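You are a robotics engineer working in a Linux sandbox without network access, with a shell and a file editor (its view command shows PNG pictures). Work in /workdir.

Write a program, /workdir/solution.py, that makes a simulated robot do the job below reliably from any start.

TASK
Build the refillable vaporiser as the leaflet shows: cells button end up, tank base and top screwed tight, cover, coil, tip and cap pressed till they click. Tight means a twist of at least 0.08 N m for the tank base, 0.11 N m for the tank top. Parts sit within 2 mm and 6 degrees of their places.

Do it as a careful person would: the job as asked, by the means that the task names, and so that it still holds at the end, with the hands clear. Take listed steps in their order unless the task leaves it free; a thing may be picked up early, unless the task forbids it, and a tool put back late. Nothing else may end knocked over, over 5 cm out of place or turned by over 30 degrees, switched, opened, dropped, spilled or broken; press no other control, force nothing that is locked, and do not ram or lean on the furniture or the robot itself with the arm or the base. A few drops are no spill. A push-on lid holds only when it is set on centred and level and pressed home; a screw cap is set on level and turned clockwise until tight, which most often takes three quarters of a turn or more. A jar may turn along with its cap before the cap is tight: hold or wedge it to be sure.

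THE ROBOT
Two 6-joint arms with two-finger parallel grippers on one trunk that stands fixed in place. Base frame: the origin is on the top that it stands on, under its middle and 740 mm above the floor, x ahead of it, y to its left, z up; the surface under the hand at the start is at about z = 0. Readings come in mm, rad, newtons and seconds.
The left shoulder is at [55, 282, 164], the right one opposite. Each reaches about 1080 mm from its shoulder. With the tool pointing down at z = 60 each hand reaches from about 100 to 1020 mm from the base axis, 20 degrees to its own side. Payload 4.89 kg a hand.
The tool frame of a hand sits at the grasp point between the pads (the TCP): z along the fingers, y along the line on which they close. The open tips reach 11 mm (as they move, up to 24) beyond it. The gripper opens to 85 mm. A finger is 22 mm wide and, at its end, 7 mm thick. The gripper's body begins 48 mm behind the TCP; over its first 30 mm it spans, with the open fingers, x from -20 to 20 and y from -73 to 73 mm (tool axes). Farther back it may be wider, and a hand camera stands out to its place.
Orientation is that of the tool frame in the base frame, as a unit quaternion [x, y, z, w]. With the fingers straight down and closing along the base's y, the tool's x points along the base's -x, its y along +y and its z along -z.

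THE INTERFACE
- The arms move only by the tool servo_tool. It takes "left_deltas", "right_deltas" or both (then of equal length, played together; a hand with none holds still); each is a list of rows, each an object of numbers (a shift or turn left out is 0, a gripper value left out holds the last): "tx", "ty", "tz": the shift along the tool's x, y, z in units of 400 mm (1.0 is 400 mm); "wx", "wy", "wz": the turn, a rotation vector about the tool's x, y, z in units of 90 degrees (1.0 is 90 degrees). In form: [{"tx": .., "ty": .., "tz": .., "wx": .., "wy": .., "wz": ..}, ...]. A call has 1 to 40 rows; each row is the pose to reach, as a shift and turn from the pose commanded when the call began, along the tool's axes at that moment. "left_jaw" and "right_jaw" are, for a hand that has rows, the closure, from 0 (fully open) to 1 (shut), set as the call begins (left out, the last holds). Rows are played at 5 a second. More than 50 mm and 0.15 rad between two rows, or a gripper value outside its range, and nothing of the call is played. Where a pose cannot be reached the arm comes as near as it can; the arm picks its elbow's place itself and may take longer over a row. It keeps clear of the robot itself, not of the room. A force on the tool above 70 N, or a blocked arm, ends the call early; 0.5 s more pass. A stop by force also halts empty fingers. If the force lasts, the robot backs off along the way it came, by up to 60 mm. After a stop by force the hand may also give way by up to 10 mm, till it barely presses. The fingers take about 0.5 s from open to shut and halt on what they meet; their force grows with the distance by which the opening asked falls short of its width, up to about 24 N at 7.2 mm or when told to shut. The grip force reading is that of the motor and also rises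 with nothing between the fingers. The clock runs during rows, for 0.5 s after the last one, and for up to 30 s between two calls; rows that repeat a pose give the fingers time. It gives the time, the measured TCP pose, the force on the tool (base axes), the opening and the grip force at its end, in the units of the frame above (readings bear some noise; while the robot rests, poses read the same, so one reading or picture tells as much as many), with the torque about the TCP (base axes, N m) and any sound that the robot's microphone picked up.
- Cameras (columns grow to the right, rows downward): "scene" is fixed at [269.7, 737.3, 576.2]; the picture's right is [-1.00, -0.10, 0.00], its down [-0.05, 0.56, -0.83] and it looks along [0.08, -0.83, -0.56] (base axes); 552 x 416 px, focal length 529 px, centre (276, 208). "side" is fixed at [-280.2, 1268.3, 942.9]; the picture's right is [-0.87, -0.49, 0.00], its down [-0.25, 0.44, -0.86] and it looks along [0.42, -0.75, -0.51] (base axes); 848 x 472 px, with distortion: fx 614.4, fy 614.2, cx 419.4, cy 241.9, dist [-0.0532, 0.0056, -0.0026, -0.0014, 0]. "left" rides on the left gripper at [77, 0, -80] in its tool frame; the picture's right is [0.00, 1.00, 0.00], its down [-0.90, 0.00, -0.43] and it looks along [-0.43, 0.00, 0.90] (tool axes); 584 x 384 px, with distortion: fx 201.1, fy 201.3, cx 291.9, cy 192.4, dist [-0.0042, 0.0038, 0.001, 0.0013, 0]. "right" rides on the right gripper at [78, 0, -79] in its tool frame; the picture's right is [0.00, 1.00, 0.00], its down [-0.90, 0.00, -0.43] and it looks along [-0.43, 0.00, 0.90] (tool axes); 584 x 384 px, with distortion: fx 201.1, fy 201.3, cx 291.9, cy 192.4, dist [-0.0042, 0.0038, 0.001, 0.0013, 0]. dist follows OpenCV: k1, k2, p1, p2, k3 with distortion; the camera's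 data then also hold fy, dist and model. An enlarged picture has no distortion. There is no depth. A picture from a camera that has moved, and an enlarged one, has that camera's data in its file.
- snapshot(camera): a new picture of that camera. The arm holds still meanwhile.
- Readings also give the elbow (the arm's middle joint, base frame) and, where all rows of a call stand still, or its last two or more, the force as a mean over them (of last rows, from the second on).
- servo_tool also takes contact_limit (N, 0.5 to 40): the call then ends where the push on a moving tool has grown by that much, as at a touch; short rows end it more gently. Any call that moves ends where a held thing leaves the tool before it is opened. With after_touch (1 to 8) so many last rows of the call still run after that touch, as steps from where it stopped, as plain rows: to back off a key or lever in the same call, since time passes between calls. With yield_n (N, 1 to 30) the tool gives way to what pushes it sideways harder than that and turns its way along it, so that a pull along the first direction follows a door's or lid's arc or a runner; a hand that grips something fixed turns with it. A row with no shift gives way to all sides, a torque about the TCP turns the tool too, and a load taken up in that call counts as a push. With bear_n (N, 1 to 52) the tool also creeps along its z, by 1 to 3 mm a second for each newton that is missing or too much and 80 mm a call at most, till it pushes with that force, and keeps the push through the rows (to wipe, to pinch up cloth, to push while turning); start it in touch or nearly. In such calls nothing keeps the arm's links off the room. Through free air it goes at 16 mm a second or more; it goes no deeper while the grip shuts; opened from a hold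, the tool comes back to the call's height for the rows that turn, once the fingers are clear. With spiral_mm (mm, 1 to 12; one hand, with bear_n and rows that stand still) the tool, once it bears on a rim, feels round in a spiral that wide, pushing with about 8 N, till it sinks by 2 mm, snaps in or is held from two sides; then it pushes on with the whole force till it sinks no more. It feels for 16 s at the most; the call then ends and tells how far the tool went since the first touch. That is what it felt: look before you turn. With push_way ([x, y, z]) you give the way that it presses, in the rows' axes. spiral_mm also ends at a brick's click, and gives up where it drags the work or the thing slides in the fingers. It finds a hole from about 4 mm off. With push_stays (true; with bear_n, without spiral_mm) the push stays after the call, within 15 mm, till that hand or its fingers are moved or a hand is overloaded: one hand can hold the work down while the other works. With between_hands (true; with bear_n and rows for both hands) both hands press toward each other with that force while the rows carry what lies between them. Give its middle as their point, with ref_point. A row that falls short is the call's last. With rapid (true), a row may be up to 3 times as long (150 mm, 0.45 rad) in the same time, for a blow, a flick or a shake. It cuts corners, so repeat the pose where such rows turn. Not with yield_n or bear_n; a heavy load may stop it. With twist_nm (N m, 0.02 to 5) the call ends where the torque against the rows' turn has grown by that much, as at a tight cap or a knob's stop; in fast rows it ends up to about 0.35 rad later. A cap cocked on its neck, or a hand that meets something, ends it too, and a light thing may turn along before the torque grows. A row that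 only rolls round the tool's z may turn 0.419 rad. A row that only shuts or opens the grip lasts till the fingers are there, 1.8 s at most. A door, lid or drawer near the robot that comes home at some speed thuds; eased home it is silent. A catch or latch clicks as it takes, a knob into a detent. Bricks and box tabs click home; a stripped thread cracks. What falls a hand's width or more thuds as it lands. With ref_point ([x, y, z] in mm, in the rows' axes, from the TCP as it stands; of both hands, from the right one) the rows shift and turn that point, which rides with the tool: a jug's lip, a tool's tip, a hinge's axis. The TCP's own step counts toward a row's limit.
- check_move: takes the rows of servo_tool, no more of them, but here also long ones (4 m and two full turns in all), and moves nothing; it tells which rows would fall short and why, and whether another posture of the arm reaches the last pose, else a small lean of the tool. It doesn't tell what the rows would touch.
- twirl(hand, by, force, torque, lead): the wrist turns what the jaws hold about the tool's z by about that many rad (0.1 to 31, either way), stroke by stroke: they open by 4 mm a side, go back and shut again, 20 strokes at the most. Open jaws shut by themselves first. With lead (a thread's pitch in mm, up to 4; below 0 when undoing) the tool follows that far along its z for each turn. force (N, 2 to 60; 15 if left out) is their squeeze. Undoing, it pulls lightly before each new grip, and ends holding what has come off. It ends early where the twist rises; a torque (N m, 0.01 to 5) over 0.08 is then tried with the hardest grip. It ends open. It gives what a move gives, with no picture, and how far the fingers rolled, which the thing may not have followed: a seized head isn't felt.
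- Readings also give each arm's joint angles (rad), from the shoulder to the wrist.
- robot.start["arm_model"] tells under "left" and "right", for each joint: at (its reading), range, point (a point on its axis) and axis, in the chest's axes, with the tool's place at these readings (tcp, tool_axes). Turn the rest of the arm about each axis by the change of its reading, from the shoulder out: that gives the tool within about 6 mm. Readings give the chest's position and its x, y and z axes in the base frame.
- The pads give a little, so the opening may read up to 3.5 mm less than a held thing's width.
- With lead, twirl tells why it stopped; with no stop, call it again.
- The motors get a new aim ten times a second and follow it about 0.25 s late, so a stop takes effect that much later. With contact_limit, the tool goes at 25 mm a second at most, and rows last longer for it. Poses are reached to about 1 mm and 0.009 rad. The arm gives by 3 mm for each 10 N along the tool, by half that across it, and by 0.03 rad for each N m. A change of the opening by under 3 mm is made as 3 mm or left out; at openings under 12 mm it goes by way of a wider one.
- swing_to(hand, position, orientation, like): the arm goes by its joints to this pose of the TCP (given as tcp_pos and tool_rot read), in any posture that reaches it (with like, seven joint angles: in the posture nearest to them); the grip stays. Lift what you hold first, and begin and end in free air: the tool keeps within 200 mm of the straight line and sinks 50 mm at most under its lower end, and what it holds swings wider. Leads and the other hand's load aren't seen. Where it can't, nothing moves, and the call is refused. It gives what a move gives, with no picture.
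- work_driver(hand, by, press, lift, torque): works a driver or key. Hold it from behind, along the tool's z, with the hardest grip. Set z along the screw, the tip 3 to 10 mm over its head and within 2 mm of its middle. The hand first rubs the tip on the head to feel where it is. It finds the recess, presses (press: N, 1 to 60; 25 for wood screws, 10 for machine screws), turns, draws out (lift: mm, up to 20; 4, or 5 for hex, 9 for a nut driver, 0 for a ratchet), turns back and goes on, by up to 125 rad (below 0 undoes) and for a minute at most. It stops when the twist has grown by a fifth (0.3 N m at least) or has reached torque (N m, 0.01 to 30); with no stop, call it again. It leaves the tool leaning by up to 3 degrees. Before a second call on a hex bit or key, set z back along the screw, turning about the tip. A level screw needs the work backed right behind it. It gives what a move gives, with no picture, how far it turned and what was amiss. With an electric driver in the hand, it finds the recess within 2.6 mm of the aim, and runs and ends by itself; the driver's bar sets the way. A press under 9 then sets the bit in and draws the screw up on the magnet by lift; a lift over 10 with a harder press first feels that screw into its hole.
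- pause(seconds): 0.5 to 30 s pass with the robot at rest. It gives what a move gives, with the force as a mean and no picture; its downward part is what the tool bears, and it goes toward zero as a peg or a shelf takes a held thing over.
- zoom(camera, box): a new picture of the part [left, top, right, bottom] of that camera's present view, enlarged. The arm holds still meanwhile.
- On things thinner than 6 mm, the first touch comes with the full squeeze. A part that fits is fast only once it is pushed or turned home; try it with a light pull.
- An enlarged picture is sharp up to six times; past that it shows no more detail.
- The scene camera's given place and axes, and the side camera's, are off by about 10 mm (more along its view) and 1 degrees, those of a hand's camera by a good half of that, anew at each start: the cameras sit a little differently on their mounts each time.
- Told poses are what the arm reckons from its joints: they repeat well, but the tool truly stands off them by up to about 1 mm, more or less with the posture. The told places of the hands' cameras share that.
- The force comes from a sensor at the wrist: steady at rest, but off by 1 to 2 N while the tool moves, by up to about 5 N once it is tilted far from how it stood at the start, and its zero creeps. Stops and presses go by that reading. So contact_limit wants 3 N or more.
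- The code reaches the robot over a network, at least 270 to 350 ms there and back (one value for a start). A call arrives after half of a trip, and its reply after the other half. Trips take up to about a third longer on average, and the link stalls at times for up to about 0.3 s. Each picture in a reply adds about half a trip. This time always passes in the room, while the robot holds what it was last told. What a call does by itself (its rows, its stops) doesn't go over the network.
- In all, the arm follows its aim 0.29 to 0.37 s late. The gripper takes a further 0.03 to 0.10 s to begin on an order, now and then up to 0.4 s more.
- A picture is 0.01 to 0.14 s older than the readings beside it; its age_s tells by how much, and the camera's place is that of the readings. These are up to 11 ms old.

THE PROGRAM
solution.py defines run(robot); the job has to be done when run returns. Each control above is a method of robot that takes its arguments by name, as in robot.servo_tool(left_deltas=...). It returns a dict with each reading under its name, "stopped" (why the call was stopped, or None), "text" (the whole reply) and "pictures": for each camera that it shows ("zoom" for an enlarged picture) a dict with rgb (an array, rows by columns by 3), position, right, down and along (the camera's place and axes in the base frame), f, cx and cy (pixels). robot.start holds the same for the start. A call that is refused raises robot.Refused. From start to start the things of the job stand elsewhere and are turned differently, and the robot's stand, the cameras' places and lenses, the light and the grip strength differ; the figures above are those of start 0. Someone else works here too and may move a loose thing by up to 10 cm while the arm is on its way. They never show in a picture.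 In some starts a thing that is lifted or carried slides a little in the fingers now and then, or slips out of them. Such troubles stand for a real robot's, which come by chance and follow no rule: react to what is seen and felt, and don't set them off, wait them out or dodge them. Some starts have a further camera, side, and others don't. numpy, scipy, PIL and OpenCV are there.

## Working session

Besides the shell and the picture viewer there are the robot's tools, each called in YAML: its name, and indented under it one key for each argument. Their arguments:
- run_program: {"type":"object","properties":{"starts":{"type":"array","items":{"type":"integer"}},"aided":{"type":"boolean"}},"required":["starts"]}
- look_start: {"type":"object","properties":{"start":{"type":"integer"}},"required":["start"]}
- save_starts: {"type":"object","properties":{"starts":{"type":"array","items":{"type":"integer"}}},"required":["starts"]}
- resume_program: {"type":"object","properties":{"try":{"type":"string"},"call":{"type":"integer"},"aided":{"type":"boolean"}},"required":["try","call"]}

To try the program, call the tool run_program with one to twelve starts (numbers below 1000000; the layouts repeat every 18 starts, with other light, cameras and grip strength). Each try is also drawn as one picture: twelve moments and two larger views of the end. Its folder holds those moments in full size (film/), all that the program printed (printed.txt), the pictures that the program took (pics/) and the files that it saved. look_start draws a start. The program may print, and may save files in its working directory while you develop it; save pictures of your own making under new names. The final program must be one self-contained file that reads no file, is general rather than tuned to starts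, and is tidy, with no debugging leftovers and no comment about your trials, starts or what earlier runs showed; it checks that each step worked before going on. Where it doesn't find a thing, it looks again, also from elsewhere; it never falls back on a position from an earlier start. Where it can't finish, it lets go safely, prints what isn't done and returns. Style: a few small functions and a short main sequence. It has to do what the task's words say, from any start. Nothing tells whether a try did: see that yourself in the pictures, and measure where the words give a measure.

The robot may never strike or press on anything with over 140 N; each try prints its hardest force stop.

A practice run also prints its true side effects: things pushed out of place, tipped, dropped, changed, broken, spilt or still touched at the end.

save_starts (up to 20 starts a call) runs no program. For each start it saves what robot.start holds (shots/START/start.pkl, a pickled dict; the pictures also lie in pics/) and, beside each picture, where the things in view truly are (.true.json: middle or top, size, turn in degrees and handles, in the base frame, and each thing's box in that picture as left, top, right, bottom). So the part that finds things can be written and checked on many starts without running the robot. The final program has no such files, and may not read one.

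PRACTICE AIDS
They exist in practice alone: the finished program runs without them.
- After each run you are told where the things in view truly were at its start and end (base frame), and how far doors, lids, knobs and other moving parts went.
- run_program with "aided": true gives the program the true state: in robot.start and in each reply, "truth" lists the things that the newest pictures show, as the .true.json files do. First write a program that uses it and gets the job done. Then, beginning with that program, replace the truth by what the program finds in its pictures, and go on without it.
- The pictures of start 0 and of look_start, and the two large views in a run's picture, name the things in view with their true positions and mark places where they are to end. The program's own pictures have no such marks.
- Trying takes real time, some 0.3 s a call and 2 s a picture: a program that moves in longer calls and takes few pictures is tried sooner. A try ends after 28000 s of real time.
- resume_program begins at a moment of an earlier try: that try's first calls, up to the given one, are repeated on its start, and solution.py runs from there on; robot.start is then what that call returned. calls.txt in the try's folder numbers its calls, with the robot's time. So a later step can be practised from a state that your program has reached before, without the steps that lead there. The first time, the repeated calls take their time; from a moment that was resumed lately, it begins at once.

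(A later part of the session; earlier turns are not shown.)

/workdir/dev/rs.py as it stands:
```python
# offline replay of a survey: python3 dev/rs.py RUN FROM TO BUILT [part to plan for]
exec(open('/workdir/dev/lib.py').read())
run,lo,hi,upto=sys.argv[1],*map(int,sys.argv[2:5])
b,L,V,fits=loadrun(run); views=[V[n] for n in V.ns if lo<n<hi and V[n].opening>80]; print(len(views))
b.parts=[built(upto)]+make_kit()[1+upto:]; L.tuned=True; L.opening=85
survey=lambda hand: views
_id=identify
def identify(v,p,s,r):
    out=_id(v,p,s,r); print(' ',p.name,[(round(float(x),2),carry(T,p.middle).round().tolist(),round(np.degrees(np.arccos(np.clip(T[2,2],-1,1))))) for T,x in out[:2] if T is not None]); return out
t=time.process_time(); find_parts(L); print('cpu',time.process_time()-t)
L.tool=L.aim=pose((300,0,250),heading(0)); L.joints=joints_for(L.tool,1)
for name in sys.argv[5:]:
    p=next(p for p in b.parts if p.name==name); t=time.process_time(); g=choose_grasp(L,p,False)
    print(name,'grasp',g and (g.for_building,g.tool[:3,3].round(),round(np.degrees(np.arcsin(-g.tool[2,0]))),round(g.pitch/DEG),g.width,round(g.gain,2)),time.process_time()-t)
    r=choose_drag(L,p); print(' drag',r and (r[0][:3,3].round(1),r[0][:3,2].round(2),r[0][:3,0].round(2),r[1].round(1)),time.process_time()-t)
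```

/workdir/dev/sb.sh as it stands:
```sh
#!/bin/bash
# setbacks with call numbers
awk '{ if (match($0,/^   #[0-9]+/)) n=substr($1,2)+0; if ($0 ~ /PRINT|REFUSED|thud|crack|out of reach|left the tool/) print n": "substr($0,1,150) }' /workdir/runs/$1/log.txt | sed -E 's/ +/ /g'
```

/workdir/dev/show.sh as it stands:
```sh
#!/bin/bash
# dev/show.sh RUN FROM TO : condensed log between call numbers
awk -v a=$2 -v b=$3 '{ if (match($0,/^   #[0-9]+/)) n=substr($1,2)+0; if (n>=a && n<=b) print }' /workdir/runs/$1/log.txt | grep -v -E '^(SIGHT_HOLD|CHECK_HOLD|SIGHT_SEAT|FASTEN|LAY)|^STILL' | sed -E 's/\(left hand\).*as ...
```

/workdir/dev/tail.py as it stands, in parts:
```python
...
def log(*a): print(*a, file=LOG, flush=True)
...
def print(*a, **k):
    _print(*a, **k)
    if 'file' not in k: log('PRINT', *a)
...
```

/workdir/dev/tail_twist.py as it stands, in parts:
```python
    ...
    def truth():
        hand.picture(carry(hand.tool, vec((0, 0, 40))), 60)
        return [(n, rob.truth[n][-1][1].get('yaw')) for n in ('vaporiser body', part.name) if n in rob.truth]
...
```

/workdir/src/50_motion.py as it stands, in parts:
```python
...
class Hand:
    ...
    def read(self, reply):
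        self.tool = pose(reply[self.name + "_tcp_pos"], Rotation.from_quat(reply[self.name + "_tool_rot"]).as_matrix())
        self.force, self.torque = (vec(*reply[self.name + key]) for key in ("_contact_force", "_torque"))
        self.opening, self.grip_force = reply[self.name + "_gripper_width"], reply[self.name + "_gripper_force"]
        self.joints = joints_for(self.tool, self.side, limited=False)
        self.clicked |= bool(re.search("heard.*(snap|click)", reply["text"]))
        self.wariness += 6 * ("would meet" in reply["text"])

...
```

View /tmp/s.png

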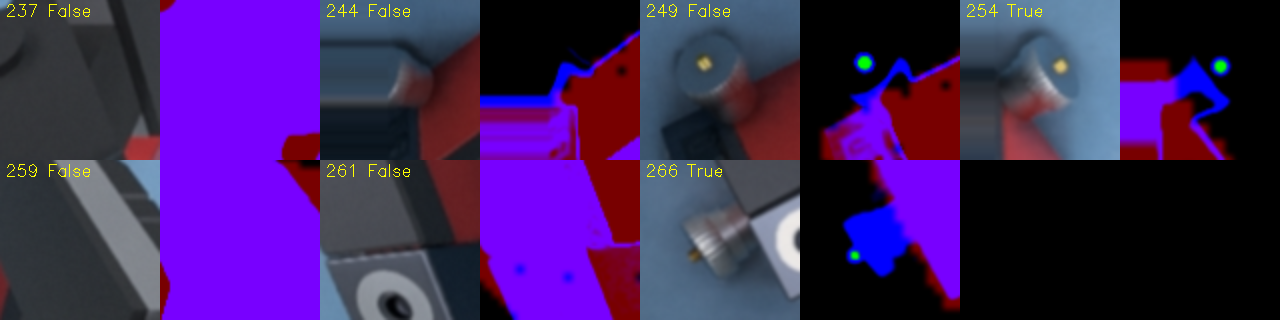

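```bash
cd /workdir; (python3 dev/rs.py 060_start130 244 280 2 'cover' > /tmp/a.txt 2>&1 &  python3 dev/rs.py 060_start137 388 424 4 'air ring' > /tmp/b.txt 2>&1; wait); grep -E 'cover|drag|cpu' /tmp/a.txt; grep -E 'air ring|drag|cpu' /tmp/b.txt;  (python3 dev/rs.py 059_start122 554 590 6 'seal ring' > /tmp/a.txt 2>&1 &  python3 dev/rs.py 059_start122 258 294 4 'air ring' > /tmp/b.txt 2>&1; wait); grep -E 'seal|drag|cpu' /tmp/a.txt; grep -E 'air ring|drag|cpu' /tmp/b.txt; bash dev/sb.sh 060_start127 | tail -8 | cut -c1-100; bash dev/show.sh 060_start127 1040 1243 | grep -E 'contact=4|PRINT|identify dust' | cut -c1-130
```

```text
  cover [(0.39, [201.0, 1.0, 25.0], 90), (0.18, [334.0, 348.0, 8.0], 0)]
cpu 54.956943564
cover grasp (False, array([205.,  14.,  38.]), 35, -55, np.float64(32.0), np.float64(1.57)) 0.4001141200000049
 drag (array([201.2,   2.4,  74.8]), array([ 0.,  0., -1.]), array([-0.34, -0.94,  0.  ]), array([13.7, 37.6,  0. ])) 4.427706319000002
  air ring [(0.23, [71.0, -123.0, 15.0], 90), (0.2, [72.0, -122.0, 15.0], 90)]
cpu 35.035164980000005
air ring grasp (False, array([  77., -125.,   33.]), 20, 20, np.float64(7.0), 0.0) 1.1133289900000065
 drag (array([  76.7, -128.7,   52.8]), array([-0.22,  0.26, -0.94]), array([ 0.61, -0.71, -0.34]), array([13.2, 37.7,  0. ])) 1.63782492
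  seal ring [(0.27, [229.0, -183.0, 13.0], 35), (0.15, [229.0, -182.0, 13.0], 35)]
cpu 30.253520531
seal ring grasp None 1.563999999731891e-05
 drag (array([ 239., -182.,   46.]), array([ 0.,  0., -1.]), array([-0.6,  0.8,  0. ]), array([-39.7,  -4.6,   0. ])) 0.23776121999999944
  air ring [(0.41, [264.0, -177.0, 4.0], 0), (0.27, [269.0, -172.0, 18.0], 0)]
cpu 36.74848931
air ring grasp (False, array([ 258., -182.,   24.]), -40, -40, np.float64(30.6), np.float64(0.0)) 2.3254286089999994
 drag None 5.333963498000003
930: #930 t1935 l3 jaw=32.5 p 294.7 -69.8 236.4 F 0.2 1.8 -0.7 Tz 0.03 w 32.3 0.0 heard: thud
930: PRINT DROP dust cap [294.7 -69.8 236.4]
930: PRINT Setback: TEST dropped the dust cap
1022: PRINT Setback: the dust cap is not home
1056: PRINT Setback: the dust cap is not home
1130: PRINT Setback: the dust cap is not home
1203: PRINT Setback: the dust cap is not home
1242: PRINT Not done: dust cap
 #1048 t2167 l10 contact=4 p 385.6 121.1 188.7 F -1 1 1.2 Tz 0.05 w 0.0 32.3 stopped in row 4 changed by as much as was asked
PRINT Setback: the dust cap is not home
 #1104 t2283 l10 contact=4 p 385.6 120 189.1 F -0.2 1.9 0 Tz 0.05 w 0.0 33.0 stopped in row 4 changed by as much as was asked
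 #1113 t2302 l10 contact=4 p 384 119.1 189.1 F 0.5 1.7 -1 Tz 0.06 w 0.0 32.9 stopped in row 3 changed by as much as was asked
 #1122 t2321 l10 contact=4 p 385 121.2 189 F -0.1 1.1 -1.1 w 0.0 33.3 stopped in row 3 changed by as much as was asked
PRINT Setback: the dust cap is not home
 #1177 t2426 l10 contact=4 p 385.9 120.2 189 F -0.4 1.5 0.7 Tz 0.05 w 0.0 33.1 stopped in row 4 changed by as much as was asked
 #1186 t2445 l10 contact=4 p 384.7 118.3 189 F 0 1 -0.5 w 0.0 33.3 stopped in row 3 changed by as much as was asked
 #1195 t2466 l10 contact=4 p 385.8 120.5 175.1 F -0.7 1.3 0 Tz 0.06 w 0.0 33.0 stopped in row 10 changed by as much as was asked
PRINT Setback: the dust cap is not home
PRINT Not done: dust cap
```

```bash
cd /workdir; bash dev/show.sh 060_start127 965 1022 | grep -v -E 'body|jaw=85' | cut -c1-175 | head -60
```

```text
 #967 t1997 l8 jaw=45 p 332.2 122.2 282.9 F 0.2 1.9 -1 w 45.1 0.0 
 #969 t2000 l6 jaw=45 p 433.1 101.7 256 F 0 1 -0.4 w 45.1 0.1 
 #971 t2015 l6 jaw=45 p 308.2 132.2 278 F 0.2 1 -0.9 Tz 0.05 w 45.1 0.0 
 grasp building=True pitch -0>0 w 20.5 at [234.5 -86. 27.3] yaw -225
INSPECT dust cap
 #973 t2021 l10 jaw=45 p 179 -32.2 138.7 F -0.1 0.8 -0.4 Tz 0.06 w 45.1 0.0 
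 #975 t2024 l6 jaw=45 p 252.2 -104.9 111.6 F -0.3 0.9 -0.5 w 45.1 0.1 
 identify dust cap 0.57 [234. -85.7 0. ] yaw 0.0 (vs truth@976 [-1. 0.3 0. ] tilt 180 yaw 127.0)
 measure k[276, 277] dust cap 0:0.67 180:0.72 90:0.29 90:0.22 90:0.24 90:0.29 90:0.27 90:0.29 [234.1 -85.6 0. ] yaw 0.0 (vs truth@976 [-0.9 0.4 0. ] tilt 180 yaw 127.0)
 #977 check_move every row is in reach
 grasp building=True pitch -0>0 w 20.5 at [234.1 -85.6 27.3] yaw -225
TAKE
 #978 t2028 l4 jaw=32.5 p 234 -85.4 52.8 F -0.1 1.4 -1.1 Tz 0.05 w 32.3 0.0 
 fit k[278] still_there dust cap borne 0.74 moved [ 0.1 -0.18 -0.09] 0.0deg -> [234.2 -85.8 -0.1] yaw -0.0 z[-0.0, -0.0, 1.0] (vs truth@979 [-0.8 0.2 -0.1] tilt 180 yaw 1
 #980 t2031 l6 contact=5 p 234.2 -85.3 27.7 F -0.2 0.9 -1.2 Tz 0.06 w 32.3 0.1 
 fit k[279] still_there dust cap borne 0.71 moved [ 0.34 -0.11 -0.15] 0.0deg -> [234.4 -85.8 -0.2] yaw -0.0 z[-0.0, -0.0, 1.0] (vs truth@981 [-0.6 0.2 -0.2] tilt 180 yaw 
 fit k[280] sight_hold dust cap borne 0.69 moved [-0.03 -0.14 0.69] 0.2deg -> [234.1 -85.5 -0.7] yaw 0.0 z[0.002, -0.002, 1.0] (vs truth@982 [-0.9 0.5 -0.7] tilt 180 yaw 
 fit k[281] sight_hold dust cap borne 0.70 moved [-0.04 -0.14 0.19] 0.2deg -> [234.1 -85.5 -0.7] yaw 0.0 z[0.002, -0.002, 1.0] (vs truth@982 [-0.9 0.5 -0.7] tilt 180 yaw 
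 #983 t2034 l2 jaw=17.5 p 234.3 -85.4 27.7 F 0 1.1 1.3 Tz 0.06 w 18.1 2.2 
 #984 t2036 l4 p 234 -85.3 52.1 F 0 0.6 -1 w 18.1 1.3 
 #985 t2040 l16 p 385.4 120 192.6 F -0.1 1 -0.7 w 18.1 2.0 
 fit k[283] sight_hold dust cap borne 0.44 moved [-0.03 0.27 -0.07] 0.8deg -> [385.7 119.8 164.3] yaw 35.4 z[-0.015, 0.004, 1.0] (vs truth@987 [-0.5 -0.2 -0.7] tilt 180 y
 fit k[284] sight_hold dust cap borne 0.45 moved [0.07 0.25 0.41] 2.8deg -> [385.6 119.8 164.3] yaw 35.4 z[-0.012, 0.004, 1.0] (vs truth@987 [-0.5 -0.2 -0.7] tilt 180 yaw
 slide 0.2
SLIP_IN dust cap
 #988 t2043 l2 p 385.5 119.9 192.8 F 0 1.1 -0.7 w 18.1 2.0 
 #989 t2046 l13 contact=4 p 384.9 118.9 174 F 0.2 0.8 -1.5 Tz 0.05 w 18.1 1.3 stopped in row 10 changed by as much as was asked
 #990 t2049 l8 bear=6 p 385 119.4 163.2 F 0 1.3 1.8 w 18.1 1.5 
 #991 t2050 l2 p 385 119.2 163.9 F -0.5 1.5 -0.4 w 17.6 1.3 
 #992 t2052 l2 jaw=32.5 p 385.1 119.1 163.9 F -0.4 1.2 -0.1 Tz 0.05 w 32.8 0.0 
 #993 t2054 l3 p 384.9 119.3 192.5 F -0.1 1.5 -0.8 Tz 0.05 w 32.8 0.1 
 #994 t2055 l2 jaw=0 p 384.9 119.3 192.5 F 0.1 1.3 -0.8 w 0.0 34.8 
 #995 t2057 l2 p 384.9 119.3 192.5 F 0.1 1.4 -0.7 Tz 0.05 w 0.0 35.2 
 #996 t2059 l11 contact=4 p 384.8 119.3 189.1 F -0.3 1.5 -0.5 Tz 0.05 w 0.0 32.5 stopped in row 5 changed by as much as was asked
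 #997 t2061 l8 bear=12 p 386 119.1 188.9 F -1 0.6 10.9 Tz 0.05 w 0.0 33.0 
 #998 t2064 l8 bear=20 p 386.5 118.8 188.8 F 0.2 1.9 18.7 w 0.0 33.2 
 #999 t2066 l8 bear=30 p 387.4 118 188.5 F -1.2 2.2 30.8 w 0.0 33.1 
 #1000 t2069 l8 bear=40 p 387.7 117.8 188.4 F 0 1.7 39.6 w 0.0 33.1 
 #1001 t2072 l8 bear=50 p 388.3 117.2 188.5 F 0 1.8 51.5 w 0.0 32.7 
 #1002 t2073 l2 p 386.5 118.5 188.4 F 2.1 -0.4 12.1 w 0.0 32.9 
 #1003 t2074 l2 p 383.4 120.7 188.9 F 1.4 -0.2 4.2 w 0.0 32.7 
 #1004 t2076 l2 p 384.2 118.7 189.9 F -0.3 1.8 -1 w 0.0 35.1 
 #1005 t2078 l9 contact=4 p 384.5 118.6 188.8 F -0.3 1.1 0.6 Tz 0.05 w 0.0 33.5 stopped in row 3 changed by as much as was asked
 #1006 t2080 l8 bear=12 p 385.1 118 188.2 F -1 1.1 12 w 0.0 32.4 
 #1007 t2083 l8 bear=20 p 385.3 118 187.9 F -0.8 1.2 20.7 Tz 0.05 w 0.0 32.9 
 #1008 t2085 l8 bear=30 p 386.2 117.5 187.8 F -1.7 1.1 29.9 Tz 0.05 w 0.0 33.3 
 #1009 t2088 l8 bear=40 p 386.7 117 187.6 F -2.2 1.4 39.2 Tz 0.05 w 0.0 33.0 
 #1010 t2091 l8 bear=50 p 387.2 116.6 187.1 F -3.2 0.4 50.9 w 0.0 33.2 
 #1011 t2092 l2 p 386.1 118.1 188.1 F 1.7 -0.8 14.1 Tz 0.05 w 0.0 33.2 
 #1012 t2093 l2 p 383.8 119.4 188.5 F 2 0 6.5 Tz 0.05 w 0.0 32.1 
 #1013 t2095 l2 p 384.3 121.2 189.5 F -0.2 0.6 0 w 0.0 34.3 
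 #1014 t2096 l9 contact=4 p 384.6 121 188.8 F 0.3 1.8 0.8 Tz 0.05 w 0.0 33.3 stopped in row 3 changed by as much as was asked
 #1015 t2099 l8 bear=12 p 385.3 120.8 188 F -0.6 2.4 12.5 w 0.0 32.7 
 #1016 t2102 l8 bear=20 p 385.4 120.8 187.8 F -0.5 2 18.9 Tz 0.05 w 0.0 33.1 
 #1017 t2104 l8 bear=30 p 386 120.2 187.7 F -0.7 3.4 28.6 w 0.0 32.6 
 #1018 t2107 l8 bear=40 p 386.8 120.4 187.2 F -2 3.5 39.8 w 0.0 32.3 
 #1019 t2110 l8 bear=50 p 387.3 120.2 187 F -1.8 4.6 51.8 w 0.0 32.6 
 #1020 t2111 l2 p 386.4 120.7 188 F 0.3 0.2 14.8 w 0.0 33.1 
 #1021 t2112 l2 p 384 120.7 188.6 F 0.7 1.1 3.8 w 0.0 32.8 
 #1022 t2114 l3 p 382.7 121 211.5 F -0.2 0.8 -1.5 w 0.0 34.5 
```

```bash
cd /workdir; cat > /tmp/ms.py <<'E'
import glob,re,collections
C=collections.defaultdict(list)
for d in sorted(glob.glob('/workdir/runs/0[456]*_start*')+glob.glob('/workdir/runs/03[3-9]*_start*')):
    try: L=open(d+'/log.txt').read().split('\n')
    except: continue
    for l in L:
        m=re.match(r'  measure k\[.*?\] ([a-z ]+?) ((?:\d+:\S+ )+)\[.*z\[\S+ \S+ (\S+)\] \(vs truth@\d+ \[(.*?)\] tilt (\d+)',l)
        if not m or m.group(1)=='body': continue
        import numpy as np
        name=m.group(1); c=[(int(a),float(b)) for a,b in (x.split(':') for x in m.group(2).split())]
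        got=np.degrees(np.arccos(float(m.group(3)))); tr=int(m.group(5))
        if np.linalg.norm([float(x) for x in m.group(4).split()])>12: continue
        sym=name in('tube','air ring','seal ring'); f=(lambda t:min(t,180-t)) if sym else (lambda t:t)
        right=max([b for a,b in c if abs(f(a)-f(tr))<12],default=0); wrong=max([b for a,b in c if abs(f(a)-f(tr))>=12],default=0)
        C[name.replace('first ','').replace('second ',''),round(tr/10)*10].append((round(right-wrong,2),abs(f(got)-f(tr))<12,d[-12:]))
for k in sorted(C):
    v=sorted(C[k]); print(k,len(v),'wrong',[(x[0],x[2]) for x in v if not x[1]][:4],'margins',[x[0] for x in v[:5]],v[len(v)//2][0])
E
python3 /tmp/ms.py
```

```text
('air ring', 0) 73 wrong [] margins [0.56, 0.58, 0.64, 0.64, 0.65] 0.79
('air ring', 170) 4 wrong [] margins [0.45, 0.46, 0.47, 0.5] 0.47
('air ring', 180) 4 wrong [] margins [0.6, 0.81, 0.81, 0.82] 0.81
('cell', 0) 148 wrong [] margins [0.08, 0.08, 0.08, 0.08, 0.08] 0.12
('cell', 90) 10 wrong [] margins [0.47, 0.48, 0.55, 0.55, 0.57] 0.73
('coil', 0) 66 wrong [] margins [0.48, 0.5, 0.51, 0.53, 0.54] 0.71
('coil', 90) 138 wrong [] margins [0.28, 0.29, 0.3, 0.32, 0.33] 0.48
('cover', 0) 97 wrong [] margins [0.05, 0.07, 0.08, 0.08, 0.09] 0.23
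('cover', 180) 1 wrong [] margins [0.11] 0.11
('drip tip', 0) 55 wrong [] margins [0.07, 0.29, 0.31, 0.32, 0.32] 0.51
('drip tip', 90) 95 wrong [] margins [0.35, 0.38, 0.38, 0.38, 0.38] 0.62
('drip tip', 180) 2 wrong [] margins [0.5, 0.52] 0.52
('dust cap', 0) 62 wrong [] margins [0.11, 0.16, 0.16, 0.22, 0.22] 0.45
('dust cap', 90) 2 wrong [] margins [0.61, 0.66] 0.66
('dust cap', 180) 3 wrong [(0.03, '060_start127'), (0.05, '060_start127')] margins [0.03, 0.05, 0.08] 0.05
('seal ring', 0) 67 wrong [] margins [0.34, 0.41, 0.42, 0.45, 0.47] 0.53
('seal ring', 10) 2 wrong [] margins [0.5, 0.57] 0.57
('seal ring', 40) 1 wrong [(-0.33, '/044_start61')] margins [-0.33] -0.33
('seal ring', 170) 1 wrong [] margins [0.54] 0.54
('seal ring', 180) 9 wrong [] margins [0.57, 0.57, 0.58, 0.59, 0.59] 0.59
('tank base', 0) 78 wrong [] margins [0.26, 0.29, 0.3, 0.3, 0.31] 0.4
('tank base', 20) 6 wrong [] margins [0.07, 0.07, 0.11, 0.3, 0.35] 0.3
('tank base', 100) 16 wrong [] margins [0.12, 0.13, 0.17, 0.17, 0.2] 0.24
('tank base', 150) 1 wrong [(-0.36, '/048_start74')] margins [-0.36] -0.36
('tank base', 180) 5 wrong [] margins [0.11, 0.14, 0.16, 0.18, 0.22] 0.16
('tank top', 0) 68 wrong [] margins [0.24, 0.3, 0.3, 0.31, 0.34] 0.46
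('tank top', 60) 4 wrong [] margins [0.22, 0.24, 0.28, 0.29] 0.28
('tube', 0) 90 wrong [] margins [0.3, 0.32, 0.34, 0.38, 0.4] 0.62
('tube', 90) 4 wrong [] margins [0.48, 0.54, 0.57, 0.59] 0.57
('tube', 180) 10 wrong [] margins [0.53, 0.54, 0.54, 0.55, 0.56] 0.56
```

```bash
cd /workdir && wc -l src/*.py && cat src/10_geometry.py src/20_parts.py src/30_arm.py
```

```text
   89 src/10_geometry.py
  250 src/20_parts.py
   88 src/30_arm.py
  275 src/40_vision.py
   91 src/45_chart.py
  240 src/50_motion.py
  255 src/60_planning.py
  158 src/70_looking.py
  264 src/80_skills.py
  105 src/90_main.py
 1815 total
"""Builds the refillable vaporiser of the leaflet. Lengths are in mm, angles in rad."""
import copy
import itertools
import re
import time
from dataclasses import dataclass, field
from functools import cached_property, lru_cache

import cv2
import numpy as np
from numpy.linalg import inv, norm
from scipy import ndimage
from scipy.optimize import least_squares
from scipy.spatial import cKDTree
from scipy.spatial.transform import Rotation

X, Y, Z = np.eye(3)
DEG = np.pi / 180


class Setback(Exception):
    """A step went wrong in a way that a new look and a new try may mend."""


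# ------------------------------------------------------------------ geometry

def vec(*values):
    return np.array(values, float)


def unit(v):
    return v / (norm(v, axis=-1, keepdims=True) + 1e-12)


def turn(rotation_vector):
    return cv2.Rodrigues(np.asarray(rotation_vector, float))[0]


def rotation_vector(R):
    return Rotation.from_matrix(R).as_rotvec()


def angle_between(a, b):
    return np.arccos(np.clip(unit(a) @ unit(b), -1, 1))


def pose(place=(0, 0, 0), axes=np.eye(3)):
    T = np.eye(4)
    T[:3, :3], T[:3, 3] = axes, place
    return T


def carry(T, points):
    return points @ T[:3, :3].T + T[:3, 3]


def shifted(T, shift):
    return pose(shift) @ T


def turned(T, rotation, pivot):
    return pose(pivot, turn(rotation)) @ pose(-pivot) @ T


def heading(yaw, pitch=0.0):
    """Axes of a tool that points down and leans by pitch, its camera trailing."""
    return turn(yaw * Z) @ turn(-pitch * Y) @ np.diag([-1.0, 1.0, -1.0])


def yaw_of(direction):
    return np.arctan2(direction[1], direction[0])


def circle(count):
    return np.arange(count) * 2 * np.pi / count


def thinned(rows, count):
    """At most so many of the rows, spread evenly but without a pattern."""
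    return rows[(np.arange(count) * 0.618034 % 1 * len(rows)).astype(int)] if len(rows) > count else rows


def between(a, b, step, turn_step=0.13):
    """Poses on the straight way from a to b, without a."""
    shift, rotation = b[:3, 3] - a[:3, 3], rotation_vector(b[:3, :3] @ a[:3, :3].T)
    count = int(max(norm(shift) / step, norm(rotation) / turn_step)) + 1
    return [pose(a[:3, 3] + k * shift, turn(k * rotation) @ a[:3, :3]) for k in np.arange(1, count + 1) / count]


# --------------------------------------------------------------------- parts

class Turned:
    """A solid of revolution. Outside and bore are lists of (radius, height), from below upward."""

    def __init__(self, outside, bore=((0, 0),), at=(0, 0, 0), opaque=True):
        self.outside, self.bore, self.at, self.opaque = vec(*outside), vec(*bore), vec(*at), opaque

    def raised(self, shift):
        return Turned(self.outside, self.bore, self.at + shift, self.opaque)

    def contains(self, points):
        p = points - self.at
        r, z = np.hypot(p[..., 0], p[..., 1]), p[..., 2]
        outer = np.interp(z, self.outside[:, 1], self.outside[:, 0], left=0, right=0)
        return (r < outer) & (r >= np.interp(z, self.bore[:, 1], self.bore[:, 0]))

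    def lines(self, eye):
        """Its circles, and its flanks as seen from the eye, as lists of points."""
        found = []
        for r, z in np.vstack([self.outside, self.bore]):
            a = np.linspace(0, 2 * np.pi, int(6 * r) + 1)
            found.append(np.c_[r * np.cos(a), r * np.sin(a), np.full(len(a), z)])
        eye = eye - self.at
        for (r0, z0), (r1, z1) in zip(self.outside, self.outside[1:]):
            if z1 - z0 > 1.5 and r0 == r1 and r0 < norm(eye[:2]):
                for a in yaw_of(eye) + np.arccos(r0 / norm(eye[:2])) * vec(1, -1):
                    found.append(np.linspace(*(vec(r0 * np.cos(a), r0 * np.sin(a), z) for z in (z0, z1)), int(z1 - z0) + 1))
        return [line + self.at for line in found]

    def skin(self):
        heights = np.union1d(self.outside[:, 1], np.arange(self.outside[0, 1], self.outside[-1, 1], 3))
        rings = np.vstack([self.outside, np.c_[np.interp(heights, self.outside[:, 1], self.outside[:, 0]), heights]])
        return self.at + vec(*[(r * np.cos(a), r * np.sin(a), z) for r, z in rings for a in circle(24)])


class Block:
    """A box between two corners."""
    opaque = True

    def __init__(self, low, high):
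        self.low, self.high = vec(*low), vec(*high)

    def raised(self, shift):
        return Block(self.low + shift, self.high + shift)

    def contains(self, points):
        return ((points > self.low) & (points < self.high)).all(-1)

    def lines(self, eye):
        corners = np.unique(vec(*itertools.product(*zip(self.low, self.high))), axis=0)
        return [np.linspace(a, b, int(norm(a - b) / 1.5) + 2)
                for a, b in itertools.combinations(corners, 2) if (a != b).sum() == 1]

    def skin(self):
        grid = vec(*itertools.product(*(np.linspace(a, b, int((b - a) / 3) + 2) for a, b in zip(self.low, self.high))))
        return grid[~self.contains(grid)]


def ring(inner, outer, height, chamfer):
    return Turned([(outer - chamfer, 0), (outer, chamfer), (outer, height - chamfer), (outer - chamfer, height)],
                  [(inner + chamfer, 0), (inner, chamfer), (inner, height - chamfer), (inner + chamfer, height)])


class Mark:
    """The rim of a hole in a block: a circle, or a slot where it is stretched along x."""
    opaque = False

    def __init__(self, radius, at, stretch=0.0):
        self.radius, self.at, self.stretch = radius, vec(*at), stretch

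    def raised(self, shift):
        return Mark(self.radius, self.at + shift, self.stretch)

    def contains(self, points):
        return np.zeros(points.shape[:-1], bool)

    def lines(self, eye):
        a = np.linspace(-np.pi / 2, np.pi / 2, int(3 * self.radius) + 1)
        half = np.c_[self.stretch + self.radius * np.cos(a), self.radius * np.sin(a), 0 * a]
        half = np.vstack([half, np.linspace(half[-1], -half[0], int(2 * self.stretch) + 1)[1:]])
        return [self.at + half, self.at - half]

    def skin(self):
        return np.zeros((0, 3))


def outline(pieces, eye, screens=()):
    """The edge points of a shape that the eye can see, and their directions."""
    lines = [line for piece in pieces for line in piece.lines(eye) if len(line) > 1]
    points = np.vstack([(line[1:] + line[:-1]) / 2 for line in lines])
    ways = unit(np.vstack([np.diff(line, axis=0) for line in lines]))
    rays = points[:, None] + unit(eye - points)[:, None] * np.geomspace(0.5, 120, 34)[:, None]
    hidden = np.zeros(len(points), bool)
    for piece, into in [(piece, np.eye(4)) for piece in pieces] + list(screens):
        if piece.opaque:
            hidden |= piece.contains(carry(into, rays)).any(1)
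    return points[~hidden], ways[~hidden]


@dataclass(eq=False)
class Part:
    """A part of the kit. Its frame lies at the middle of its foot, z up as it is built in."""
    name: str
    pieces: list
    colour: str
    seat: tuple = (0, 0, 0)         # where its foot ends, in the body's frame
    width: float = 0                # between the pads
    grip: float = 0                 # height of the fingertips over its foot
    squeeze: float = 9              # by how much the jaws are asked to undercut the width
    slack: float = 3                # how far over its seat it may rest once it has entered
    tamp: float = 0                 # the jaws' opening for pressing it down
    clicks: bool = False
    twist: float = 0                # N m to screw it to
    tilts: tuple = (0, 90, 180)     # degrees, at which it can rest on the bench
    post: float = 0                 # height of the post that it is stored on
    flat: float = 0                 # the width to which the jaws squash it where no post keeps it round
    rim: float = 0                  # height over its seat of a rim on which it tends to hang
    patches: tuple = ()             # (colour, block) where it has another colour
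    place: np.ndarray = None        # its pose on the bench, once it is found
    measured: bool = False          # whether that pose is from a close look
    upset: bool = False             # whether something may have knocked it
    brought: bool = False           # whether it has been carried to its seat
    laid: bool = False              # whether it lies on its seat
    mistaken: list = field(default_factory=list)        # places where it seemed to be and wasn't
    landings: list = field(default_factory=list)        # places where it has been set down
    balked: list = field(default_factory=list)          # poses of the tool in which taking it led to nothing

    def __post_init__(self):
        self.skin = np.vstack([piece.skin() for piece in self.pieces])
        self.height = self.skin[:, 2].max()
        self.middle = Z * self.height / 2
        self.size = norm(self.skin - self.middle, axis=1).max()
        self.round = not isinstance(self.pieces[0], Block)
        self.seat = vec(*self.seat)
        self.headings = 24 if self.seat[0] == STACK else 2      # at which the fingers can bring it to its seat
        self.silhouettes = {}

    def absorb(self, part):
        self.pieces = self.pieces + [piece.raised(part.seat) for piece in part.pieces]
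        self.__post_init__()

    def contains(self, points):
        return np.any([piece.contains(points) for piece in self.pieces], 0)

    def gripped_at(self):
        return (self.grip + fingertip(self.width)) * Z

    def girth(self):
        """Points a millimetre apart on its axis, or on that of its first block, where it is widest."""
        first = self.pieces[0]
        if not self.round:
            return (first.low + first.high) * (.5, .5, 0) + np.arange(first.high[2])[:, None] * Z
        widest = first.outside[first.outside[:, 0] == first.outside[:, 0].max(), 1]
        return np.arange(widest.min(), widest.max() + .1)[:, None] * Z

    def untried(self, tool):
        return all(norm((tool - T)[:3, 3]) > 10 or norm((tool - T)[:3, :3]) > .3 for T in self.balked)

    def on_post(self):
        return self.post > 0 and self.place is not None and self.place[2, 3] > self.post / 2 and self.place[2, 2] > .5

    def top(self):
        return carry(self.place, self.skin)[:, 2].max()

    def outposts(self, T):
        """A few points of its skin, at the pose T."""
        return carry(T, thinned(self.skin, 40))

    def resting(self, spot, axes, level=0.0):
        """Its pose with these axes and its middle over the spot."""
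        T = pose(vec(*spot[:2], 0) - axes @ self.middle, axes)
        return shifted(T, (level - carry(T, self.skin)[:, 2].min()) * Z)

    def rests(self, spot):
        """The ways in which it may rest at a spot."""
        ways = [(tilt * Y, 0) for tilt in self.tilts] + [(90 * X, 0)] * (not self.round and 90 in self.tilts)
        if self.post:
            ways += [(0 * Y, self.post)] + [(35 * Y, POST_PLATE)] * self.upset
        return [self.resting(spot, turn(yaw * Z) @ turn(tilt * DEG), level) for tilt, level in ways
                for yaw in circle(1 if self.round and tilt[1] % 180 == 0 else 12 if self.size < 30 else 24)]

    def looks(self, eye, main_colour):
        """For each colour that the eye should see on it, that colour's weight and points; and points just beside it."""
        yaw = yaw_of(eye)
        key = round(angle_between(eye - self.middle, Z), 1), 0 if self.round else round(yaw * 6) / 6, main_colour
        if key not in self.silhouettes:
            self.silhouettes[key] = self.silhouette(turn(key[1] * Z) @ turn(key[0] * Y), main_colour)
        groups, beside = self.silhouettes[key]
        spin = turn((key[1] - yaw) * self.round * Z)
        return [(colour, weight, group @ spin) for colour, weight, group in groups], beside @ spin

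    def silhouette(self, axes, main_colour):
        steps = np.linspace(-1.25, 1.25, 41) * self.size
        plane = steps[:, None, None] * axes[:, 0] + steps[:, None] * axes[:, 1]
        depths = np.linspace(-self.size, self.size, 60)[:, None]
        rays = self.middle + plane[:, :, None] + unit(plane - 260 * axes[:, 2])[:, :, None] * depths
        inside = self.contains(rays)
        hit = inside.any(2)
        points = rays[hit][np.arange(hit.sum()), inside[hit].argmax(1)]
        colours = np.full(len(points), main_colour, object)
        for colour, block in self.patches if main_colour == self.colour else ():
            colours[block.contains(points)] = colour
        groups = [(colour, np.sqrt(count), thinned(points[colours == colour], 40))
                  for colour in sorted(set(colours) - {None}) if (count := (colours == colour).sum()) > 3]
        beside = ndimage.binary_dilation(hit, iterations=3) & ~ndimage.binary_dilation(hit, iterations=2)
        return groups, thinned(self.middle + plane[beside], 40)


def band(colour, low, high):
    return colour, Block((-50, -50, low), (50, 50, high))


BAYS, STACK = (-28.0, -4.5), 25.8      # x of the cells and of the tank in the body's frame
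POST_PLATE = 4                         # thickness of the plate that bears the posts


def make_kit():
    """The body, and the other parts in the leaflet's order."""
    body = [Block((-42, -16, 0), (9, 16, 60)), Block((9.6, -16, 0), (42, 16, 76)),
            Mark(11, (STACK, 0, 76)), Mark(5.1, (STACK, 0, 76))] + [Mark(10.5, (x, 0, 60)) for x in BAYS]
    cell = [Turned([(8.3, 0), (9, .7), (9, 53.5), (9, 59.5), (9, 63.2), (8.3, 64), (7, 64), (4, 64), (4, 65)])]
    cover = [Block((-25.4, -16, 0), (25.4, 16, 14.5)), Block((-24.5, -15.1, 15.4), (24.5, 15.1, 15.4)),
             Mark(11, (0, 0, 0), stretch=11.8)]
    base = [Turned([(2.4, 0), (3.1, .7), (3.1, 4.5), (15, 4.5), (15, 14), (14.5, 14.5), (12.5, 14.5), (12.5, 21.1),
                    (11.4, 21.5), (11.4, 29.6), (10.5, 30.5)], [(0, 19), (6.2, 19), (6.2, 29.4), (7.3, 30.5)])]
    coil = [Turned([(5.2, 0), (6, .8), (6, 3.3), (6, 4.3), (6, 7), (6, 26), (5.1, 27)], [(0, 20), (3.1, 20), (3.1, 27)])]
    tube = [Turned([(14, 0), (14, 26)], [(11.6, 0), (11.6, 26)], opaque=False)]
    top = [Turned([(9, 0), (9, 8.5), (11.4, 8.5), (11.4, 12), (15, 12), (15, 23.4), (14.4, 24)],
                  [(7.2, 0), (6.2, 1), (6.2, 9), (0, 9), (0, 17), (5.2, 17), (5.2, 22.9), (6.3, 24)])]
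    tip = [Turned([(4.3, 0), (5, .7), (5, 6), (7.5, 6), (7.5, 21.2), (6.7, 22)], [(2.6, 0), (2.6, 21.1), (3.5, 22)])]
    cap = [Turned([(10.25, 0), (10.25, 12.6), (8.8, 14)], [(7.8, 0), (7.8, 12), (0, 12)])]
    cells = [Part(name, cell, "green", (x, 0, 6.3), 18, 55, patches=[band("dark", 53.5, 59.5), band(None, 62, 66)])
             for name, x in zip(("first cell", "second cell"), BAYS)]
    return [
        Part("body", body, "dark", tilts=(0,), patches=[("red", Block((-50, -50, -1), (9, 50, 60))), band(None, 76.5, 200)]),
        *cells,
        Part("cover", cover, "dark", (-16.5, 0, 60), 32, 4, slack=4, clicks=True),
        Part("tank base", base, "grey", (STACK, 0, 71.5), 25, 15.5, slack=6, twist=.15, tilts=(0, 21, 90, 103, 180),
             patches=[band("yellow", -1, 4.4)]),
        Part("air ring", [ring(12.8, 15.3, 7, .5)], "yellow", (STACK, 0, 86), 30.6, 1.2, tamp=26.5, tilts=(0, 90), post=14),
        Part("coil", coil, "grey", (STACK, 0, 92), 12, 13, slack=4, clicks=True, patches=[band("yellow", -1, 7)]),
        Part("seal ring", [ring(11.6, 14.4, 3.6, .9)], "orange", (STACK, 0, 93), 28.8, -.5, squeeze=1.5, slack=4,
             tamp=17, tilts=(0,), post=14, flat=15.8, rim=9),
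        Part("tube", tube, "glass", (STACK, 0, 96.6), 28, 12, tamp=20, tilts=(0, 90), patches=[band("table", -1, 25)]),
        Part("tank top", top, "dark", (STACK, 0, 111), 30, 13, slack=7, twist=.17, tilts=(0, 63, 90, 180)),
        Part("drip tip", tip, "grey", (STACK, 0, 129), 15, 9, slack=4, clicks=True),
        Part("dust cap", cap, "yellow", (STACK, 0, 140), 20.5, 3, squeeze=3, slack=6, clicks=True)]


# ------------------------------------------------------- the arms' geometry

SHOULDER = vec(60, -420, 164)
JOINT_LOW = vec(-2.9, -1.55, 0.25, -1.05, 0.35, -2.98)
JOINT_HIGH = vec(2.9, 1.85, 2.74, 4.65, 2.75, 2.98)
POLE = vec(*[(-0.25 * (z - 90), 0, z, 26) for z in range(110, 1000, 25)])        # spheres: x, y, z, radius
STAND = vec((0, 0, 15, 58), (0, 0, 55, 45), (60, -420, 0, 76), (60, 420, 0, 76), *POLE,
            *[(x, 0, 88, 30) for x in range(-110, 51, 20)])


def arm_spheres(joints, side):
    """For rows of joint angles: spheres (x, y, z, radius) that fill the arm, and the tool's poses."""
    pan, lift, elbow, wrist, bend, roll = (angle[:, None] for angle in np.atleast_2d(joints).T)
    out, inward = np.cos(pan) * X + np.sin(pan) * Y, np.cos(pan) * Y - np.sin(pan) * X
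    droop = lift + elbow - wrist
    link = np.cos(droop) * out - np.sin(droop) * Z
    along = np.sin(bend) * np.cross(inward, link) + np.cos(bend) * inward
    across = -np.cos(roll) * link - np.sin(roll) * np.cross(along, link)
    upper = 425 * (np.sin(lift) * out + np.cos(lift) * Z)
    fore = 392 * (np.sin(lift + elbow) * out + np.cos(lift + elbow) * Z)
    knee = SHOULDER + 7 * inward + upper
    hub = knee + fore + 127 * inward + 100 * link
    spheres = ([(SHOULDER + k * inward, 66) for k in (0, 70, 140)] + [(SHOULDER - 90 * Z + 0 * out, 64)]
               + [(SHOULDER + 138 * inward + k * upper, 56) for k in np.arange(1, 8) / 8]
               + [(knee + k * inward, 61) for k in (5, 70, 135)] + [(knee + k * fore, 45) for k in np.arange(1, 9) / 9]
               + [(knee + fore + k * inward, 47) for k in (-15, 35, 85, 130)] + [(hub - k * link, 47) for k in (50, 120)]
               + [(hub + k * along, 46) for k in (-15, 35, 85)])
    mirror = vec(1, -side, 1)
    tool = np.tile(np.eye(4), (len(out), 1, 1))
    tool[:, :3, 0], tool[:, :3, 2], tool[:, :3, 3] = across * mirror, along * mirror, (hub + 242 * along) * mirror
    tool[:, :3, 1] = np.cross(tool[:, :3, 2], tool[:, :3, 0])
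    return np.stack([np.c_[at * mirror, np.full(len(out), r)] for at, r in spheres], 1), tool


def joints_for(tool, side, limited=True):
    """The joint angles (elbow up) for a pose of the tool, or None."""
    mirror = vec(1, -side, 1)
    across, along = tool[:3, 0] * mirror, tool[:3, 2] * mirror
    hub = tool[:3, 3] * mirror - 242 * along - SHOULDER
    reach = np.sqrt(max(hub[0] ** 2 + hub[1] ** 2 - 134 ** 2, 0))
    pan = yaw_of(hub) - np.arctan2(134, reach)
    out, inward = vec(np.cos(pan), np.sin(pan), 0), vec(-np.sin(pan), np.cos(pan), 0)
    droop = np.arctan2(-along @ out, -along[2])
    link = np.cos(droop) * out - np.sin(droop) * Z
    far, high = reach - 100 * np.cos(droop), hub[2] + 100 * np.sin(droop)
    elbow = np.arccos(np.clip((far ** 2 + high ** 2 - 425 ** 2 - 392 ** 2) / (2 * 425 * 392), -1, 1))
    lift = np.arctan2(far, high) - np.arctan2(392 * np.sin(elbow), 425 + 392 * np.cos(elbow))
    roll = np.arctan2(-across @ np.cross(along, link), -across @ link)
    joints = vec(pan, lift, elbow, lift + elbow - droop, angle_between(along, inward), roll)
    return joints if not limited or (reach > 60 and (joints > JOINT_LOW).all() and (joints < JOINT_HIGH).all()) else None


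def fingertip(opening):
    """How far the fingertips reach beyond the grasp point."""
    return np.sqrt(57.5 ** 2 - (opening / 2 - 5.7) ** 2) - 33


def pad_spheres(opening):
    return vec(*[(x, side * (opening / 2 + 3.4), fingertip(opening) - back, 3.8)
                 for x in (-7.5, -2.5, 2.5, 7.5) for side in (-1, 1) for back in (3.5, 9, 15, 24, 33)])


def hand_spheres(opening):
    """Camera, palm, housing and finger links, in the tool's frame."""
    y, z = opening / 2, fingertip(opening)
    half = ([(0, 25, -68, 24), (0, 54, -84, 22), (-44, 6, -93, 18), (-44, 6, -117, 18)]
            + [(x, y + 10, z - back, 6) for x in (-3, 3) for back in (19, 27, 35)]
            + [(0, y + 16 + k * (40 - y), z - 48 - k * (z + 16), 16) for k in (0, .33, .67, 1)]
            + [(x, y + 8, z - 52, 13) for x in (-8, 8)])
    return vec((83, 0, -92, 33), (50, 0, -125, 18), (0, 0, -120, 44), (0, 0, -88, 40),
               *half, *[(x, -y, z, r) for x, y, z, r in half])


def finger_blocks(opening):
    y, z = opening / 2, fingertip(opening)
    return [Block((-11.5, low, -60), (11.5, low + 12, z + .5)) for low in (y - .3, -y - 11.7)]


def spheres_at(tools, spheres):
    places = np.einsum("nij,kj->nki", tools[:, :3, :3], spheres[:, :3]) + tools[:, None, :3, 3]
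    return np.dstack([places, np.broadcast_to(spheres[:, 3], places.shape[:2])])


def gap_between(a, b):
    """The least gap between two sets of spheres, for each row."""
    return (norm(a[..., :, None, :3] - b[..., None, :, :3], axis=-1) - a[..., :, None, 3] - b[..., None, :, 3]).min((-1, -2))
```

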